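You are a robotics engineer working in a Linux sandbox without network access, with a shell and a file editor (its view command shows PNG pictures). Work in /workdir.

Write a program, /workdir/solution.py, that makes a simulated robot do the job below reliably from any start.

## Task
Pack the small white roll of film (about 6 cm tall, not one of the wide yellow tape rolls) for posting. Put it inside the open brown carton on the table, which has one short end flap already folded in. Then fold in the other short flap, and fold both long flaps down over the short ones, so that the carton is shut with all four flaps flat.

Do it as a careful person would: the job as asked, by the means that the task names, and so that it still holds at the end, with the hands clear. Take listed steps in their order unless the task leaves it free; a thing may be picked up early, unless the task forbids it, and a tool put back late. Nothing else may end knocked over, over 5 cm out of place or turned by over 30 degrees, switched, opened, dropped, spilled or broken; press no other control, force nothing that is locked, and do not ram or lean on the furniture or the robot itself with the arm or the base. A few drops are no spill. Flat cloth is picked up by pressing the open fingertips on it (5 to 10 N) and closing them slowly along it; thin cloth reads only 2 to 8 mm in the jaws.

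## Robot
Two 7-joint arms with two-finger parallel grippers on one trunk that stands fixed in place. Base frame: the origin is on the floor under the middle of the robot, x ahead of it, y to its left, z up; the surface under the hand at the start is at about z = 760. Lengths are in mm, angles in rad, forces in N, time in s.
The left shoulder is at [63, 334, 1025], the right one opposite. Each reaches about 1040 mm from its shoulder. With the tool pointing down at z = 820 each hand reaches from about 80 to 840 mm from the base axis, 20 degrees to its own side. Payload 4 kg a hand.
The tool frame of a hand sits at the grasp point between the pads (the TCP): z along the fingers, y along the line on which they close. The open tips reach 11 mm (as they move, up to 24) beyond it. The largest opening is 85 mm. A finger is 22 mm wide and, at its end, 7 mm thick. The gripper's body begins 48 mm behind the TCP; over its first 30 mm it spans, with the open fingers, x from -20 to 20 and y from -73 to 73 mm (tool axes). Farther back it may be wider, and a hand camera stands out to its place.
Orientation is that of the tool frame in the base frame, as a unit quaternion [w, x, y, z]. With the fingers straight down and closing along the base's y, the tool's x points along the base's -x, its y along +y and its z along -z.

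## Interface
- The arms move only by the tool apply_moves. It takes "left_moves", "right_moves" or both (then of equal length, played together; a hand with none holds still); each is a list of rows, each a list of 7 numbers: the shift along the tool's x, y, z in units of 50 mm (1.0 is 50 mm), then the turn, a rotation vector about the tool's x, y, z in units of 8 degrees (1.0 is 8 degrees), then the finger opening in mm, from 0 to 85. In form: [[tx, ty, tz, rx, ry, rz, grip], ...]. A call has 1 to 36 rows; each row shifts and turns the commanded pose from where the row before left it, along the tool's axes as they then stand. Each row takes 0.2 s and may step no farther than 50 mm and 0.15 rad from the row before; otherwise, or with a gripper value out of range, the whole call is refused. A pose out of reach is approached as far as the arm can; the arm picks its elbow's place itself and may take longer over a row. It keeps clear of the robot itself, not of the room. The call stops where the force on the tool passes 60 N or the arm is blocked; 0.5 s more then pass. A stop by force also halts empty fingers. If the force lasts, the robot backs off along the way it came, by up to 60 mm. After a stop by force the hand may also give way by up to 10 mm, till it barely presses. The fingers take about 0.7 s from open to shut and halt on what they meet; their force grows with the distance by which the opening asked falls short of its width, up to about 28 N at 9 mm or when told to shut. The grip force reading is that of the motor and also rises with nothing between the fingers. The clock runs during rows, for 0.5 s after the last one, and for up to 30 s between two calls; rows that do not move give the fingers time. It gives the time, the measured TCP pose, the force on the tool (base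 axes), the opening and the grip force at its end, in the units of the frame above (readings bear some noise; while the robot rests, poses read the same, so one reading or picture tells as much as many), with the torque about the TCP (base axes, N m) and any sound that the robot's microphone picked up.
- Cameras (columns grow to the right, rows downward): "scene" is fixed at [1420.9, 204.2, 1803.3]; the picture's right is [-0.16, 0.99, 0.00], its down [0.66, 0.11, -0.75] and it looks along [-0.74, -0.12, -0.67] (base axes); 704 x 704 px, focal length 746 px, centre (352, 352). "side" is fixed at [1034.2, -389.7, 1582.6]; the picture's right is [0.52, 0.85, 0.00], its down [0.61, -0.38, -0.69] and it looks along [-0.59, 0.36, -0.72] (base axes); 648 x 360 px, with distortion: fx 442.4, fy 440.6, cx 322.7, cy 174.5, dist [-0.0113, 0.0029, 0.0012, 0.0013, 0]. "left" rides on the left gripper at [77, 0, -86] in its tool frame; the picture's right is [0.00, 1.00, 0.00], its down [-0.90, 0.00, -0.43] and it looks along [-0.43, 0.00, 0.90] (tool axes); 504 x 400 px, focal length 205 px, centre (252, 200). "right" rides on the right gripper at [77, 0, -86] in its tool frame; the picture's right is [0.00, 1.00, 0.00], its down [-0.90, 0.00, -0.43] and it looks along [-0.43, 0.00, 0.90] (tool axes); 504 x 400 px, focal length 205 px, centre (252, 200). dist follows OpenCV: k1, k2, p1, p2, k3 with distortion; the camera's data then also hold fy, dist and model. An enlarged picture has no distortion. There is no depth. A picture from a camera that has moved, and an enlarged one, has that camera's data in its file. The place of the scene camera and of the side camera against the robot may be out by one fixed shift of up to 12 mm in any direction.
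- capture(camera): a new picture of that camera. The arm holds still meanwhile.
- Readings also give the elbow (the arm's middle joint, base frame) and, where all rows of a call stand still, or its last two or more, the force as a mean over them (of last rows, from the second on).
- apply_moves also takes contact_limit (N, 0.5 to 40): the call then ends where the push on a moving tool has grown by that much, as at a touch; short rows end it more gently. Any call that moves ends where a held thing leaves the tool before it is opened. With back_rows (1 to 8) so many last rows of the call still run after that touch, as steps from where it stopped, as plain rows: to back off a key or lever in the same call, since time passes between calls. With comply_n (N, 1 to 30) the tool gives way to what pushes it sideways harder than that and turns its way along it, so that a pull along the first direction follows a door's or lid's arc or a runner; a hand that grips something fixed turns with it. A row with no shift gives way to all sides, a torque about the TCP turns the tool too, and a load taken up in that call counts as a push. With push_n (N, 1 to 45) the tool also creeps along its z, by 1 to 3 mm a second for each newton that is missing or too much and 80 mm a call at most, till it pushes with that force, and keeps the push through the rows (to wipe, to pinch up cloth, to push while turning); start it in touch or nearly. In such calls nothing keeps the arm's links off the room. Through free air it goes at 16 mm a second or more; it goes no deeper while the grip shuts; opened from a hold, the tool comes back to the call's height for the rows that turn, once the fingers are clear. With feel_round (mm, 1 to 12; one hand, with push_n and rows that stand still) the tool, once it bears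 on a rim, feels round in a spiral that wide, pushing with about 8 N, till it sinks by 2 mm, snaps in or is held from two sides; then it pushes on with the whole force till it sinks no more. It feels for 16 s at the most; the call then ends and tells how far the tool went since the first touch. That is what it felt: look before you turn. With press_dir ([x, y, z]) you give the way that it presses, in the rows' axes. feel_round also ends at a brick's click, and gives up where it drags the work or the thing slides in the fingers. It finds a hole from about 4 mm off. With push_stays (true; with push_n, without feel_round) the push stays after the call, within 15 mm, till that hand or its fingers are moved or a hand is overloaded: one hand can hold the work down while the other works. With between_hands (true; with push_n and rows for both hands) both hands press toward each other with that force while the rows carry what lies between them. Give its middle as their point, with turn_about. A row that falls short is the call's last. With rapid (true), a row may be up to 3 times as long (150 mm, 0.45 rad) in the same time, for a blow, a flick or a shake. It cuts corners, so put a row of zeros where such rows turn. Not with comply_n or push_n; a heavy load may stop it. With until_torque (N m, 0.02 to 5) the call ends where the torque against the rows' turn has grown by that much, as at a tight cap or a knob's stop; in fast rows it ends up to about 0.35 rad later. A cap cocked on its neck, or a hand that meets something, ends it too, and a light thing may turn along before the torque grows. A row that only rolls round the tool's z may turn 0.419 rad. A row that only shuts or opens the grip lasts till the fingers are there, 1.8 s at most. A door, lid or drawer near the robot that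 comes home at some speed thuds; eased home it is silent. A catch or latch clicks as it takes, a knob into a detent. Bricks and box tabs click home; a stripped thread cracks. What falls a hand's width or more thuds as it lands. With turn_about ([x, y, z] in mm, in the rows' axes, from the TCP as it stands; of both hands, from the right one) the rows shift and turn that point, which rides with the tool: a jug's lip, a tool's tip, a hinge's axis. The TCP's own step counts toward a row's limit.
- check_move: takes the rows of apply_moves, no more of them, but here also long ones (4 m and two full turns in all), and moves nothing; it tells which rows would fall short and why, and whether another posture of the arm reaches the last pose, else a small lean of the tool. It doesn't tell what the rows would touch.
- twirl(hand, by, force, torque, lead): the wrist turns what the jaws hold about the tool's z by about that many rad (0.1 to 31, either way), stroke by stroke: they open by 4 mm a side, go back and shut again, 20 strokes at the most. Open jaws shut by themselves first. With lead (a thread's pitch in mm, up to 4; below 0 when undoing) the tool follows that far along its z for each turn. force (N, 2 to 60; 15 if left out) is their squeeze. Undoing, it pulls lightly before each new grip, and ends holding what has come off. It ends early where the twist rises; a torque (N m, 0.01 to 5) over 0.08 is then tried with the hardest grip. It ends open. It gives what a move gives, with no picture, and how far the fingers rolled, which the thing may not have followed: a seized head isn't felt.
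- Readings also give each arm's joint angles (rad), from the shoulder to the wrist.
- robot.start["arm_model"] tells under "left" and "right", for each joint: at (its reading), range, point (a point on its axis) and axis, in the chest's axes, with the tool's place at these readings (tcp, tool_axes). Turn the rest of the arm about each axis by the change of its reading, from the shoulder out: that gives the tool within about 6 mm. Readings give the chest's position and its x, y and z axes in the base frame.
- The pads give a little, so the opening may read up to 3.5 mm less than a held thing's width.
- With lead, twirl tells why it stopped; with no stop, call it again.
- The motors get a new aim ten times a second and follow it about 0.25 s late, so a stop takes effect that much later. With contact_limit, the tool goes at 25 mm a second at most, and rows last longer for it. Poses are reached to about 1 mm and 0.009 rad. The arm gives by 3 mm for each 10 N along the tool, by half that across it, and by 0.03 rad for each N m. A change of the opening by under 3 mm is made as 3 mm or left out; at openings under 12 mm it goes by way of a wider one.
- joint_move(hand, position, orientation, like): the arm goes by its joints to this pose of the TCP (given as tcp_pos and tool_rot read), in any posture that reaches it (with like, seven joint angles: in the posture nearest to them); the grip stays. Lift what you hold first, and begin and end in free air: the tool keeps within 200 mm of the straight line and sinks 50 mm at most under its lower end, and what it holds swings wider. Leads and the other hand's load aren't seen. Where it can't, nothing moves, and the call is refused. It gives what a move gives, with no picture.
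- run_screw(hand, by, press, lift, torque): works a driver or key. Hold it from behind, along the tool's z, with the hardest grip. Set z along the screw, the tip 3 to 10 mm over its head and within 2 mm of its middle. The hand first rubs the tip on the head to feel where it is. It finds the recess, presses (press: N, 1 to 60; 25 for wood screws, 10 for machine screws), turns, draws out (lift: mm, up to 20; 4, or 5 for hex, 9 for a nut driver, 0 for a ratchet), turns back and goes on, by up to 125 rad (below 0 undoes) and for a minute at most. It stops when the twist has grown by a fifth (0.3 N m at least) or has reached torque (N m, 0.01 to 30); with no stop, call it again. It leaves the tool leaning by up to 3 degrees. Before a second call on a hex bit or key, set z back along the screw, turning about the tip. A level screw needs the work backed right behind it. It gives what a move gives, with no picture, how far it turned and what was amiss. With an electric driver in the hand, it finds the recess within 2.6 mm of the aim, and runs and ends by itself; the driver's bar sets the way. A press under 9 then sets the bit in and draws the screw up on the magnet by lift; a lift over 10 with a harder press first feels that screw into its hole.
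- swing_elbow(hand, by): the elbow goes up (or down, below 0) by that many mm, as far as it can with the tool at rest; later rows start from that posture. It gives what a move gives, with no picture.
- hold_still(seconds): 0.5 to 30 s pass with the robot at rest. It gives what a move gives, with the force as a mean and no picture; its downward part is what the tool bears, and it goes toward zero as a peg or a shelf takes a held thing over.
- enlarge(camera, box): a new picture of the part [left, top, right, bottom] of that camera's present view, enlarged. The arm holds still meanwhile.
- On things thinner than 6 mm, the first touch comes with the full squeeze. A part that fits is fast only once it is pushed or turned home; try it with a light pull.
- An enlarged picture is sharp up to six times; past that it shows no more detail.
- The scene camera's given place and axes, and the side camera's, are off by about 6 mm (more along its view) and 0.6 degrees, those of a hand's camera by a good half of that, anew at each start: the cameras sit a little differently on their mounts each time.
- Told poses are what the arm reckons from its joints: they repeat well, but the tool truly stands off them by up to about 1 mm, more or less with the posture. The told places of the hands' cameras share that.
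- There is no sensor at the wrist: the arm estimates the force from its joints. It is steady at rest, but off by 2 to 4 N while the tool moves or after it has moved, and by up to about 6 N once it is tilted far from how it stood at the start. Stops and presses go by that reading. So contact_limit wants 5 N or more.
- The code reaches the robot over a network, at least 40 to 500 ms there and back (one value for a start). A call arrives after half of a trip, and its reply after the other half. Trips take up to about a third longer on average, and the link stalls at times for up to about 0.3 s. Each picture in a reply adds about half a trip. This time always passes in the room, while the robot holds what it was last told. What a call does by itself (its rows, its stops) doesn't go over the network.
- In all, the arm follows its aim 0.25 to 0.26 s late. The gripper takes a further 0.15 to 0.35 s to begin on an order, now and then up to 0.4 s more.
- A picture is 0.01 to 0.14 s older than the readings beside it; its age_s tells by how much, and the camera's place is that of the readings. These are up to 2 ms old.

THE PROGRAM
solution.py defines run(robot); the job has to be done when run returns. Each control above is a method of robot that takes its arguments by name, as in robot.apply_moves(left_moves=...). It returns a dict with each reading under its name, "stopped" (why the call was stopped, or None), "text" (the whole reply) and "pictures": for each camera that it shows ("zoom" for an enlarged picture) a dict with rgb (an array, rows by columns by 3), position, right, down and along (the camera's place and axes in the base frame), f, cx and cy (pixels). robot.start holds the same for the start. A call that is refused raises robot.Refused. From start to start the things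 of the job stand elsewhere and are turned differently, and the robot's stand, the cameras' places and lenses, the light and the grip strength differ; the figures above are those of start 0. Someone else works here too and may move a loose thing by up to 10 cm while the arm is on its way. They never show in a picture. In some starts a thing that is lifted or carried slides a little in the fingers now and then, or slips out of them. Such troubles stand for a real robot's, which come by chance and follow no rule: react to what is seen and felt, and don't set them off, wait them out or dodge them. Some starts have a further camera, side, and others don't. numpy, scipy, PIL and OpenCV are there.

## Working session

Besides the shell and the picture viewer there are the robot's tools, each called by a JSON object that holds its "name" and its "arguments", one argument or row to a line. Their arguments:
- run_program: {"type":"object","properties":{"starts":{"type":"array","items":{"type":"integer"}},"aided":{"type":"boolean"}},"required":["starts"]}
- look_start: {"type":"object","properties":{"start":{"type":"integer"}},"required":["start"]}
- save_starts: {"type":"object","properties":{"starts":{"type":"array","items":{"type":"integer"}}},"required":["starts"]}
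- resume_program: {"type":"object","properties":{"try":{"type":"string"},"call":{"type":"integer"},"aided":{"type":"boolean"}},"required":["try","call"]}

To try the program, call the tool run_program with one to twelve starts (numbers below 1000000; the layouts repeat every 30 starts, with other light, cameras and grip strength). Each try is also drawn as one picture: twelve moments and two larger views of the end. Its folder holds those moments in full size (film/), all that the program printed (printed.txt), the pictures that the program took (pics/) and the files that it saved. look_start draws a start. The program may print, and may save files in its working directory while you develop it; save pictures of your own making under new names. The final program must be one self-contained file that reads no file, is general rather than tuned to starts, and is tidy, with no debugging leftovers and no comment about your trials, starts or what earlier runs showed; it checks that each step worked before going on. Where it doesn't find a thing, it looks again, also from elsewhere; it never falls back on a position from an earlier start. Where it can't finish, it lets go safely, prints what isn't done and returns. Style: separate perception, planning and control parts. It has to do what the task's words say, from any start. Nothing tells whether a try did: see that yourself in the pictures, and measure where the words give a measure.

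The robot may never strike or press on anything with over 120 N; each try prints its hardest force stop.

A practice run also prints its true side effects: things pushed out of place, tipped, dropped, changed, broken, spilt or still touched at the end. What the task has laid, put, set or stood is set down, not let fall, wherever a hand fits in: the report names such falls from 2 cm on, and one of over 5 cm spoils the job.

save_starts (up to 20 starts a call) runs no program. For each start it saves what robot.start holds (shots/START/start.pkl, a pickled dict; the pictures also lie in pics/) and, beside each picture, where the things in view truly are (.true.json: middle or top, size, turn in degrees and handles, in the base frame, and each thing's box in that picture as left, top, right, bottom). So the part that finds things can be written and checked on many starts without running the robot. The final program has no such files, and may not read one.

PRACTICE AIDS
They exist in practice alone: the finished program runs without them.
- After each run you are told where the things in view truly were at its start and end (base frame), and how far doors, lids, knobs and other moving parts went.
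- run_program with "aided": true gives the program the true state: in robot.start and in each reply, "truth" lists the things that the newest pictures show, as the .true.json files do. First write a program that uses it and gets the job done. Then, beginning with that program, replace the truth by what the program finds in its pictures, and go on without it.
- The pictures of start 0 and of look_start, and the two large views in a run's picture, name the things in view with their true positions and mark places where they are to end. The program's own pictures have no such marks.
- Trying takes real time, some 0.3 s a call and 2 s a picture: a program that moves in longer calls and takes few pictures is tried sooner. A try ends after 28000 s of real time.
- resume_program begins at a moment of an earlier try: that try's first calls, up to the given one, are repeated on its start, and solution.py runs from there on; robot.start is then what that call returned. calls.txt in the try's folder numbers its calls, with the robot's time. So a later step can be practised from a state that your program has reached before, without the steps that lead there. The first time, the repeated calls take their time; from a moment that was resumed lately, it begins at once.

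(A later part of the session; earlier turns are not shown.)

{"name": "run_program", "arguments": {
  "starts": [110,111,112,113,114,115,116,117,118,119],
  "aided": false
}}

```text
start 110: the program ran to its end; ended at 283 s after 123 calls; force stops 0; side effects: none; picture: runs/018_start110/film.png
truly, at the start (base frame, mm): white film roll middle [778.0, 215.0, 792.0], turned -90.0 degrees; mailer carton middle [490.0, -364.0, 796.0], turned 114.0 degrees; mailer carton left flap middle [554.0, -510.0, 893.0], turned to 7.0 degrees (shut -90.0, open 60.0); mailer carton front flap middle [607.0, -313.0, 897.0], turned to 6.0 degrees (shut -90.0, open 60.0); mailer carton back flap middle [374.0, -415.0, 898.0], turned to 4.0 degrees (shut -90.0, open 60.0); mailer carton right flap middle [453.0, -281.0, 832.0], turned to -90.0 degrees (shut -90.0, open 60.0); dispatch pad middle [470.0, -70.0, 764.0], turned -94.0 degrees; shipping label middle [605.0, -85.0, 761.0], its own corners [[564.0, -148.0, 761.0], [640.0, -152.0, 761.0], [646.0, -22.0, 761.0], [570.0, -18.0, 761.0]], 100% lying open; amber parcel tape middle [418.0, 129.0, 782.0], turned -90.0 degrees; mat grip pack middle [563.0, 101.0, 776.0], turned -93.0 degrees; black divider board middle [572.0, 197.0, 835.0], turned -112.0 degrees; mat grip pack middle [561.0, 146.0, 776.0], turned -93.0 degrees; mat grip pack middle [569.0, 145.0, 768.0], turned -93.0 degrees; black grip box middle [597.0, 167.0, 797.0], turned -93.0 degrees; mat grip pack middle [571.0, 190.0, 776.0], turned -93.0 degrees; yellow parcel tape middle [436.0, 234.0, 784.0], turned -90.0 degrees
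truly, at the end (base frame, mm): white film roll middle [493.0, -426.0, 797.0], turned -169.0 degrees; mailer carton middle [490.0, -364.0, 796.0], turned 114.0 degrees; mailer carton left flap middle [527.0, -447.0, 832.0], turned to -90.0 degrees (shut -90.0, open 60.0); mailer carton front flap middle [546.0, -339.0, 837.0], turned to -90.0 degrees (shut -90.0, open 60.0); mailer carton back flap middle [434.0, -389.0, 837.0], turned to -90.0 degrees (shut -90.0, open 60.0)
truly, parts that move: mailer carton left flap turns from -90 (shut) to 60 (open) degrees: 7 at the start, -90 to 7 on the way, -90 at the end; mailer carton front flap turns from -90 (shut) to 60 (open) degrees: 6 at the start, -90 to 6.1 on the way, -90 at the end; mailer carton back flap turns from -90 (shut) to 60 (open) degrees: 4 at the start, -90 to 4 on the way, -90 at the end; mailer carton right flap turns from -90 (shut) to 60 (open) degrees: -90 at the start, -90 to -90 on the way, -90 at the end; stapler arm turns from 0 (shut) to 9 (open) degrees: -0 at the start, -0 to -0 on the way, -0 at the end
The roll is packed and the carton is shut.

start 111: the program ran to its end; ended at 259 s after 123 calls; force stops 0; side effects: none; picture: runs/018_start111/film.png
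truly, at the start (base frame, mm): white film roll middle [828.0, 315.0, 792.0], turned -90.0 degrees; mailer carton middle [567.0, -462.0, 796.0], turned -20.0 degrees; mailer carton left flap middle [417.0, -408.0, 893.0], turned to 7.0 degrees (shut -90.0, open 60.0); mailer carton front flap middle [523.0, -583.0, 897.0], turned to 6.0 degrees (shut -90.0, open 60.0); mailer carton back flap middle [610.0, -343.0, 898.0], turned to 4.0 degrees (shut -90.0, open 60.0); dispatch pad middle [520.0, 30.0, 764.0], turned -94.0 degrees; shipping label middle [655.0, 15.0, 761.0], its own corners [[614.0, -48.0, 761.0], [690.0, -52.0, 761.0], [696.0, 78.0, 761.0], [620.0, 82.0, 761.0]], 100% lying open; mat grip pack middle [613.0, 201.0, 776.0], turned -93.0 degrees; amber parcel tape middle [468.0, 229.0, 782.0], turned -90.0 degrees; black divider board middle [622.0, 297.0, 835.0], turned -112.0 degrees; mat grip pack middle [611.0, 246.0, 776.0], turned -93.0 degrees; mat grip pack middle [619.0, 245.0, 768.0], turned -93.0 degrees; black grip box middle [647.0, 267.0, 797.0], turned -93.0 degrees; mat grip pack middle [621.0, 290.0, 776.0], turned -93.0 degrees; orange crayon marker middle [709.0, 256.0, 774.0], turned 177.0 degrees
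truly, at the end (base frame, mm): white film roll middle [511.0, -444.0, 797.0], turned -169.0 degrees; mailer carton middle [567.0, -462.0, 796.0], turned -20.0 degrees; mailer carton left flap middle [482.0, -431.0, 832.0], turned to -90.0 degrees (shut -90.0, open 60.0); mailer carton front flap middle [546.0, -520.0, 837.0], turned to -90.0 degrees (shut -90.0, open 60.0); mailer carton back flap middle [588.0, -404.0, 837.0], turned to -90.0 degrees (shut -90.0, open 60.0)
truly, parts that move: mailer carton left flap turns from -90 (shut) to 60 (open) degrees: 7 at the start, -90 to 7 on the way, -90 at the end; mailer carton front flap turns from -90 (shut) to 60 (open) degrees: 6 at the start, -90 to 6.1 on the way, -90 at the end; mailer carton back flap turns from -90 (shut) to 60 (open) degrees: 4 at the start, -90 to 4 on the way, -90 at the end; mailer carton right flap turns from -90 (shut) to 60 (open) degrees: -90 at the start, -90 to -90 on the way, -90 at the end
The roll is packed and the carton is shut.

start 112: the program ran to its end; ended at 285 s after 124 calls; force stops 0; side effects: none; picture: runs/018_start112/film.png
truly, at the start (base frame, mm): white film roll middle [805.0, 257.0, 792.0], turned -93.0 degrees; mailer carton middle [498.0, -329.0, 796.0], turned -70.0 degrees; mailer carton left flap middle [443.0, -179.0, 893.0], turned to 7.0 degrees (shut -90.0, open 60.0); mailer carton front flap middle [377.0, -373.0, 897.0], turned to 6.0 degrees (shut -90.0, open 60.0); mailer carton back flap middle [617.0, -286.0, 898.0], turned to 4.0 degrees (shut -90.0, open 60.0); dispatch pad middle [470.0, -20.0, 764.0], turned -94.0 degrees; shipping label middle [605.0, -35.0, 761.0], its own corners [[564.0,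 -98.0, 761.0], [640.0, -102.0, 761.0], [646.0, 28.0, 761.0], [570.0, 32.0, 761.0]], 100% lying open; mat grip pack middle [563.0, 151.0, 776.0], turned -93.0 degrees; black divider board middle [572.0, 247.0, 835.0], turned -111.0 degrees; mat grip pack middle [561.0, 196.0, 776.0], turned -93.0 degrees; mailer carton right flap middle [529.0, -414.0, 832.0], turned to -90.0 degrees (shut -90.0, open 60.0); amber parcel tape middle [418.0, 179.0, 782.0], turned -90.0 degrees; mat grip pack middle [569.0, 195.0, 768.0], turned -93.0 degrees; black grip box middle [597.0, 217.0, 797.0], turned -93.0 degrees; orange crayon marker middle [659.0, 206.0, 774.0], turned 177.0 degrees; mat grip pack middle [571.0, 240.0, 776.0], turned -93.0 degrees
truly, at the end (base frame, mm): white film roll middle [477.0, -277.0, 797.0], turned 128.0 degrees; mailer carton middle [498.0, -329.0, 796.0], turned -70.0 degrees; mailer carton left flap middle [467.0, -244.0, 832.0], turned to -90.0 degrees (shut -90.0, open 60.0); mailer carton front flap middle [440.0, -350.0, 837.0], turned to -90.0 degrees (shut -90.0, open 60.0); mailer carton back flap middle [556.0, -308.0, 837.0], turned to -90.0 degrees (shut -90.0, open 60.0)
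truly, parts that move: mailer carton left flap turns from -90 (shut) to 60 (open) degrees: 7 at the start, -90 to 7 on the way, -90 at the end; mailer carton front flap turns from -90 (shut) to 60 (open) degrees: 6 at the start, -90 to 6.1 on the way, -90 at the end; mailer carton back flap turns from -90 (shut) to 60 (open) degrees: 4 at the start, -90 to 4 on the way, -90 at the end; mailer carton right flap turns from -90 (shut) to 60 (open) degrees: -90 at the start, -90 to -90 on the way, -90 at the end
The roll is packed and the carton is shut.

start 113: the program ran to its end; ended at 294 s after 123 calls; force stops 0; side effects: none; picture: runs/018_start113/film.png
truly, at the start (base frame, mm): white film roll middle [828.0, 315.0, 792.0], turned -90.0 degrees; mailer carton middle [718.0, -447.0, 796.0], turned -37.0 degrees; mailer carton left flap middle [590.0, -351.0, 893.0], turned to 7.0 degrees (shut -90.0, open 60.0); mailer carton front flap middle [641.0, -550.0, 897.0], turned to 6.0 degrees (shut -90.0, open 60.0); mailer carton back flap middle [794.0, -346.0, 898.0], turned to 4.0 degrees (shut -90.0, open 60.0); yellow parcel tape middle [486.0, 334.0, 784.0], turned -90.0 degrees; black divider board middle [622.0, 297.0, 835.0], turned -112.0 degrees; white ballpoint pen middle [533.0, 391.0, 766.0], turned -93.0 degrees; mailer carton right flap middle [791.0, -502.0, 832.0], turned to -90.0 degrees (shut -90.0, open 60.0); amber parcel tape middle [468.0, 229.0, 782.0], turned -90.0 degrees
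truly, at the end (base frame, mm): white film roll middle [671.0, -412.0, 797.0], turned -176.0 degrees; mailer carton middle [718.0, -447.0, 796.0], turned -37.0 degrees; mailer carton left flap middle [645.0, -393.0, 832.0], turned to -90.0 degrees (shut -90.0, open 60.0); mailer carton front flap middle [681.0, -496.0, 837.0], turned to -90.0 degrees (shut -90.0, open 60.0); mailer carton back flap middle [755.0, -398.0, 837.0], turned to -90.0 degrees (shut -90.0, open 60.0)
truly, parts that move: mailer carton left flap turns from -90 (shut) to 60 (open) degrees: 7 at the start, -90 to 7 on the way, -90 at the end; mailer carton front flap turns from -90 (shut) to 60 (open) degrees: 6 at the start, -90 to 6.1 on the way, -90 at the end; mailer carton back flap turns from -90 (shut) to 60 (open) degrees: 4 at the start, -90 to 4 on the way, -90 at the end; mailer carton right flap turns from -90 (shut) to 60 (open) degrees: -90 at the start, -90 to -90 on the way, -90 at the end; stapler arm turns from 0 (shut) to 9 (open) degrees: -0 at the start, -0 to -0 on the way, -0 at the end; parcel scale tare button slides from 0 (shut) to 2 (open) mm: -0 at the start, -0 to -0 on the way, -0 at the end
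The roll is packed and the carton is shut.

start 114: the program ran to its end; ended at 285 s after 152 calls; force stops 0; side effects: none; picture: runs/018_start114/film.png
truly, at the start (base frame, mm): white film roll middle [878.0, 265.0, 792.0], turned -90.0 degrees; mailer carton middle [677.0, -464.0, 796.0], turned 11.0 degrees; mailer carton left flap middle [521.0, -496.0, 893.0], turned to 7.0 degrees (shut -90.0, open 60.0); mailer carton front flap middle [702.0, -590.0, 897.0], turned to 6.0 degrees (shut -90.0, open 60.0); mailer carton back flap middle [652.0, -340.0, 898.0], turned to 4.0 degrees (shut -90.0, open 60.0); white ballpoint pen middle [582.0, 341.0, 766.0], turned -93.0 degrees; yellow parcel tape middle [536.0, 284.0, 784.0], turned -90.0 degrees; black divider board middle [672.0, 247.0, 835.0], turned -111.0 degrees; mat grip pack middle [669.0, 285.0, 776.0], turned -93.0 degrees; mat grip pack middle [671.0, 240.0, 776.0], turned -93.0 degrees; white ballpoint pen middle [732.0, 323.0, 766.0], turned -91.0 degrees; amber parcel tape middle [518.0, 179.0, 782.0], turned -90.0 degrees; black grip box middle [697.0, 217.0, 797.0], turned -93.0 degrees; mat grip pack middle [661.0, 196.0, 776.0], turned -93.0 degrees; mat grip pack middle [669.0, 195.0, 768.0], turned -93.0 degrees; grey doormat middle [768.0, 657.0, 775.0], its own corners [[384.0, 951.0, 730.0], [380.0, 433.0, 731.0], [1163.0, 376.0, 778.0], [1179.0, 861.0, 778.0]], 100% lying open
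truly, at the end (base frame, mm): white film roll middle [775.0, -183.0, 789.0], turned -112.0 degrees; mailer carton middle [677.0, -464.0, 796.0], turned 11.0 degrees; mailer carton left flap middle [521.0, -496.0, 893.0], turned to 7.0 degrees (shut -90.0, open 60.0); mailer carton front flap middle [702.0, -590.0, 897.0], turned to 6.0 degrees (shut -90.0, open 60.0); mailer carton back flap middle [652.0, -340.0, 898.0], turned to 4.0 degrees (shut -90.0, open 60.0)
truly, parts that move: mailer carton left flap turns from -90 (shut) to 60 (open) degrees: 7 at the start, 7 to 7 on the way, 7 at the end; mailer carton front flap turns from -90 (shut) to 60 (open) degrees: 6 at the start, 6 to 6 on the way, 6 at the end; mailer carton back flap turns from -90 (shut) to 60 (open) degrees: 4 at the start, 4 to 4 on the way, 4 at the end; mailer carton right flap turns from -90 (shut) to 60 (open) degrees: -90 at the start, -90 to -90 on the way, -90 at the end
The roll slipped out of the fingers on its way.
The roll was not gripped where it had been seen; looking for it again.
The roll was not gripped where it had been seen; looking for it again.
Stopped: the roll of film was not found. Not done: put the roll into the carton; fold the second short flap; fold the first long flap; fold the second long flap.

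start 115: the program ran to its end; ended at 282 s after 124 calls; force stops 0; side effects: none; picture: runs/018_start115/film.png
truly, at the start (base frame, mm): white film roll middle [778.0, 315.0, 792.0], turned -90.0 degrees; mailer carton middle [650.0, -279.0, 796.0], turned -65.0 degrees; mailer carton left flap middle [584.0, -134.0, 893.0], turned to 7.0 degrees (shut -90.0, open 60.0); mailer carton front flap middle [533.0, -333.0, 897.0], turned to 6.0 degrees (shut -90.0, open 60.0); mailer carton back flap middle [765.0, -227.0, 898.0], turned to 4.0 degrees (shut -90.0, open 60.0); dispatch pad middle [470.0, 30.0, 764.0], turned -94.0 degrees; shipping label middle [605.0, 15.0, 761.0], its own corners [[564.0, -48.0, 761.0], [640.0, -52.0, 761.0], [646.0, 78.0, 761.0], [570.0, 82.0, 761.0]], 100% lying open; mat grip pack middle [563.0, 201.0, 776.0], turned -93.0 degrees; black divider board middle [572.0, 297.0, 835.0], turned -112.0 degrees; mat grip pack middle [561.0, 246.0, 776.0], turned -93.0 degrees; amber parcel tape middle [418.0, 229.0, 782.0], turned -90.0 degrees; mat grip pack middle [569.0, 245.0, 768.0], turned -93.0 degrees; black grip box middle [597.0, 267.0, 797.0], turned -93.0 degrees; orange crayon marker middle [659.0, 256.0, 774.0], turned 177.0 degrees; mat grip pack middle [571.0, 290.0, 776.0], turned -93.0 degrees; mat grip pack middle [567.0, 290.0, 768.0], turned -93.0 degrees
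truly, at the end (base frame, mm): white film roll middle [624.0, -221.0, 797.0], turned 130.0 degrees; mailer carton middle [650.0, -279.0, 796.0], turned -65.0 degrees; mailer carton left flap middle [612.0, -196.0, 832.0], turned to -90.0 degrees (shut -90.0, open 60.0); mailer carton front flap middle [594.0, -305.0, 837.0], turned to -90.0 degrees (shut -90.0, open 60.0); mailer carton back flap middle [706.0, -254.0, 837.0], turned to -90.0 degrees (shut -90.0, open 60.0)
truly, parts that move: mailer carton left flap turns from -90 (shut) to 60 (open) degrees: 7 at the start, -90 to 7 on the way, -90 at the end; mailer carton front flap turns from -90 (shut) to 60 (open) degrees: 6 at the start, -90 to 6.1 on the way, -90 at the end; mailer carton back flap turns from -90 (shut) to 60 (open) degrees: 4 at the start, -90 to 4 on the way, -90 at the end; mailer carton right flap turns from -90 (shut) to 60 (open) degrees: -90 at the start, -90 to -90 on the way, -90 at the end; stapler arm turns from 0 (shut) to 9 (open) degrees: -0 at the start, -0 to -0 on the way, -0 at the end
The roll is packed and the carton is shut.

start 116: the program ran to its end; ended at 408 s after 178 calls; force stops 0; side effects: none; picture: runs/018_start116/film.png
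truly, at the start (base frame, mm): white film roll middle [828.0, 265.0, 792.0], turned -90.0 degrees; mailer carton middle [575.0, -351.0, 796.0], turned 172.0 degrees; mailer carton left flap middle [733.0, -374.0, 893.0], turned to 7.0 degrees (shut -90.0, open 60.0); mailer carton front flap middle [593.0, -224.0, 897.0], turned to 6.0 degrees (shut -90.0, open 60.0); mailer carton back flap middle [557.0, -476.0, 898.0], turned to 4.0 degrees (shut -90.0, open 60.0); mailer carton right flap middle [485.0, -338.0, 832.0], turned to -90.0 degrees (shut -90.0, open 60.0); dispatch pad middle [520.0, -20.0, 764.0], turned -94.0 degrees; amber parcel tape middle [468.0, 179.0, 782.0], turned -90.0 degrees; black divider board middle [622.0, 247.0, 835.0], turned -111.0 degrees; mat grip pack middle [613.0, 151.0, 776.0], turned -93.0 degrees; shipping label middle [655.0, -35.0, 761.0], its own corners [[614.0, -98.0, 761.0], [690.0, -102.0, 761.0], [696.0, 28.0, 761.0], [620.0, 32.0, 761.0]], 100% lying open
truly, at the end (base frame, mm): white film roll middle [601.0, -384.0, 797.0], turned -134.0 degrees; mailer carton middle [575.0, -351.0, 796.0], turned 172.0 degrees; mailer carton left flap middle [665.0, -364.0, 832.0], turned to -90.0 degrees (shut -90.0, open 60.0); mailer carton front flap middle [584.0, -290.0, 837.0], turned to -90.0 degrees (shut -90.0, open 60.0); mailer carton back flap middle [566.0, -412.0, 837.0], turned to -90.0 degrees (shut -90.0, open 60.0)
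truly, parts that move: mailer carton left flap turns from -90 (shut) to 60 (open) degrees: 7 at the start, -90 to 7 on the way, -90 at the end; mailer carton front flap turns from -90 (shut) to 60 (open) degrees: 6 at the start, -90 to 6.1 on the way, -90 at the end; mailer carton back flap turns from -90 (shut) to 60 (open) degrees: 4 at the start, -90 to 4 on the way, -90 at the end; mailer carton right flap turns from -90 (shut) to 60 (open) degrees: -90 at the start, -90 to -90 on the way, -90 at the end; stapler arm turns from 0 (shut) to 9 (open) degrees: -0 at the start, -0 to -0 on the way, -0 at the end; parcel scale tare button slides from 0 (shut) to 2 (open) mm: -0 at the start, -0 to -0 on the way, -0 at the end
The roll slipped out of the fingers on its way.
The roll slipped out of the fingers on its way.
The roll is packed and the carton is shut.

start 117: the program ran to its end; ended at 271 s after 123 calls; force stops 0; side effects: none; picture: runs/018_start117/film.png
truly, at the start (base frame, mm): white film roll middle [848.0, 246.0, 792.0], turned -179.0 degrees; mailer carton middle [587.0, -461.0, 796.0], turned 138.0 degrees; mailer carton left flap middle [706.0, -567.0, 893.0], turned to 7.0 degrees (shut -90.0, open 60.0); mailer carton front flap middle [673.0, -365.0, 897.0], turned to 6.0 degrees (shut -90.0, open 60.0); mailer carton back flap middle [503.0, -555.0, 898.0], turned to 4.0 degrees (shut -90.0, open 60.0); black divider board middle [622.0, 247.0, 835.0], turned -111.0 degrees; white ballpoint pen middle [532.0, 341.0, 766.0], turned -93.0 degrees; yellow parcel tape middle [486.0, 284.0, 784.0], turned -90.0 degrees; mat grip pack middle [619.0, 285.0, 776.0], turned -93.0 degrees; white ballpoint pen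 middle [682.0, 323.0, 766.0], turned -91.0 degrees; mat grip pack middle [621.0, 240.0, 776.0], turned -93.0 degrees; mat grip pack middle [617.0, 240.0, 768.0], turned -93.0 degrees; mailer carton right flap middle [519.0, -400.0, 832.0], turned to -90.0 degrees (shut -90.0, open 60.0); black grip box middle [647.0, 217.0, 797.0], turned -93.0 degrees; amber parcel tape middle [468.0, 179.0, 782.0], turned -90.0 degrees; mat grip pack middle [611.0, 196.0, 776.0], turned -93.0 degrees
truly, at the end (base frame, mm): white film roll middle [597.0, -500.0, 797.0], turned 89.0 degrees; mailer carton middle [587.0, -461.0, 796.0], turned 138.0 degrees; mailer carton left flap middle [655.0, -522.0, 832.0], turned to -90.0 degrees (shut -90.0, open 60.0); mailer carton front flap middle [628.0, -415.0, 837.0], turned to -90.0 degrees (shut -90.0, open 60.0); mailer carton back flap middle [546.0, -507.0, 837.0], turned to -90.0 degrees (shut -90.0, open 60.0)
truly, parts that move: mailer carton left flap turns from -90 (shut) to 60 (open) degrees: 7 at the start, -90 to 7 on the way, -90 at the end; mailer carton front flap turns from -90 (shut) to 60 (open) degrees: 6 at the start, -90 to 6.1 on the way, -90 at the end; mailer carton back flap turns from -90 (shut) to 60 (open) degrees: 4 at the start, -90 to 4 on the way, -90 at the end; mailer carton right flap turns from -90 (shut) to 60 (open) degrees: -90 at the start, -90 to -90 on the way, -90 at the end; stapler arm turns from 0 (shut) to 9 (open) degrees: -0 at the start, -0 to -0 on the way, -0 at the end; parcel scale tare button slides from 0 (shut) to 2 (open) mm: -0 at the start, -0 to -0 on the way, -0 at the end
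The roll is packed and the carton is shut.

start 118: the program ran to its end; ended at 316 s after 123 calls; force stops 0; side effects: none; picture: runs/018_start118/film.png
truly, at the start (base frame, mm): white film roll middle [778.0, 315.0, 792.0], turned -90.0 degrees; mailer carton middle [635.0, -366.0, 796.0], turned -128.0 degrees; mailer carton left flap middle [733.0, -240.0, 893.0], turned to 7.0 degrees (shut -90.0, open 60.0); mailer carton front flap middle [534.0, -287.0, 897.0], turned to 6.0 degrees (shut -90.0, open 60.0); mailer carton back flap middle [734.0, -444.0, 898.0], turned to 4.0 degrees (shut -90.0, open 60.0); mailer carton right flap middle [579.0, -438.0, 832.0], turned to -90.0 degrees (shut -90.0, open 60.0); dispatch pad middle [470.0, 30.0, 764.0], turned -94.0 degrees; shipping label middle [605.0, 15.0, 761.0], its own corners [[564.0, -48.0, 761.0], [640.0, -52.0, 761.0], [646.0, 78.0, 761.0], [570.0, 82.0, 761.0]], 100% lying open; amber parcel tape middle [418.0, 229.0, 782.0], turned -90.0 degrees; mat grip pack middle [563.0, 201.0, 776.0], turned -93.0 degrees; black divider board middle [572.0, 297.0, 835.0], turned -111.0 degrees; mat grip pack middle [561.0, 246.0, 776.0], turned -93.0 degrees
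truly, at the end (base frame, mm): white film roll middle [638.0, -316.0, 797.0], turned -115.0 degrees; mailer carton middle [635.0, -366.0, 796.0], turned -128.0 degrees; mailer carton left flap middle [691.0, -294.0, 832.0], turned to -90.0 degrees (shut -90.0, open 60.0); mailer carton front flap middle [587.0, -328.0, 837.0], turned to -90.0 degrees (shut -90.0, open 60.0); mailer carton back flap middle [684.0, -404.0, 837.0], turned to -90.0 degrees (shut -90.0, open 60.0)
truly, parts that move: mailer carton left flap turns from -90 (shut) to 60 (open) degrees: 7 at the start, -90 to 7 on the way, -90 at the end; mailer carton front flap turns from -90 (shut) to 60 (open) degrees: 6 at the start, -90 to 6.1 on the way, -90 at the end; mailer carton back flap turns from -90 (shut) to 60 (open) degrees: 4 at the start, -90 to 4 on the way, -90 at the end; mailer carton right flap turns from -90 (shut) to 60 (open) degrees: -90 at the start, -90 to -90 on the way, -90 at the end; stapler arm turns from 0 (shut) to 9 (open) degrees: -0 at the start, -0 to -0 on the way, -0 at the end; parcel scale tare button slides from 0 (shut) to 2 (open) mm: -0 at the start, -0 to -0 on the way, -0 at the end
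The roll is packed and the carton is shut.

start 119: the program ran to its end; ended at 277 s after 124 calls; force stops 0; side effects: none; picture: runs/018_start119/film.png
truly, at the start (base frame, mm): white film roll middle [728.0, 365.0, 792.0], turned -90.0 degrees; mailer carton middle [516.0, -258.0, 796.0], turned -170.0 degrees; mailer carton left flap middle [673.0, -229.0, 893.0], turned to 7.0 degrees (shut -90.0, open 60.0); mailer carton front flap middle [493.0, -132.0, 897.0], turned to 6.0 degrees (shut -90.0, open 60.0); mailer carton back flap middle [539.0, -382.0, 898.0], turned to 4.0 degrees (shut -90.0, open 60.0); mailer carton right flap middle [426.0, -275.0, 832.0], turned to -90.0 degrees (shut -90.0, open 60.0); dispatch pad middle [420.0, 80.0, 764.0], turned -94.0 degrees; shipping label middle [555.0, 65.0, 761.0], its own corners [[514.0, 2.0, 761.0], [590.0, -2.0, 761.0], [596.0, 128.0, 761.0], [520.0, 132.0, 761.0]], 100% lying open; mat grip pack middle [513.0, 251.0, 776.0], turned -93.0 degrees
truly, at the end (base frame, mm): white film roll middle [546.0, -229.0, 797.0], turned -146.0 degrees; mailer carton middle [516.0, -258.0, 796.0], turned -170.0 degrees; mailer carton left flap middle [606.0, -242.0, 832.0], turned to -90.0 degrees (shut -90.0, open 60.0); mailer carton front flap middle [505.0, -198.0, 837.0], turned to -90.0 degrees (shut -90.0, open 60.0); mailer carton back flap middle [527.0, -319.0, 837.0], turned to -90.0 degrees (shut -90.0, open 60.0)
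truly, parts that move: mailer carton left flap turns from -90 (shut) to 60 (open) degrees: 7 at the start, -90 to 7 on the way, -90 at the end; mailer carton front flap turns from -90 (shut) to 60 (open) degrees: 6 at the start, -90 to 6.1 on the way, -90 at the end; mailer carton back flap turns from -90 (shut) to 60 (open) degrees: 4 at the start, -90 to 4 on the way, -90 at the end; mailer carton right flap turns from -90 (shut) to 60 (open) degrees: -90 at the start, -90 to -90 on the way, -90 at the end; stapler arm turns from 0 (shut) to 9 (open) degrees: -0 at the start, -0 to -0 on the way, -0 at the end; parcel scale tare button slides from 0 (shut) to 2 (open) mm: -0 at the start, -0 to -0 on the way, -0 at the end
The roll is packed and the carton is shut.
```

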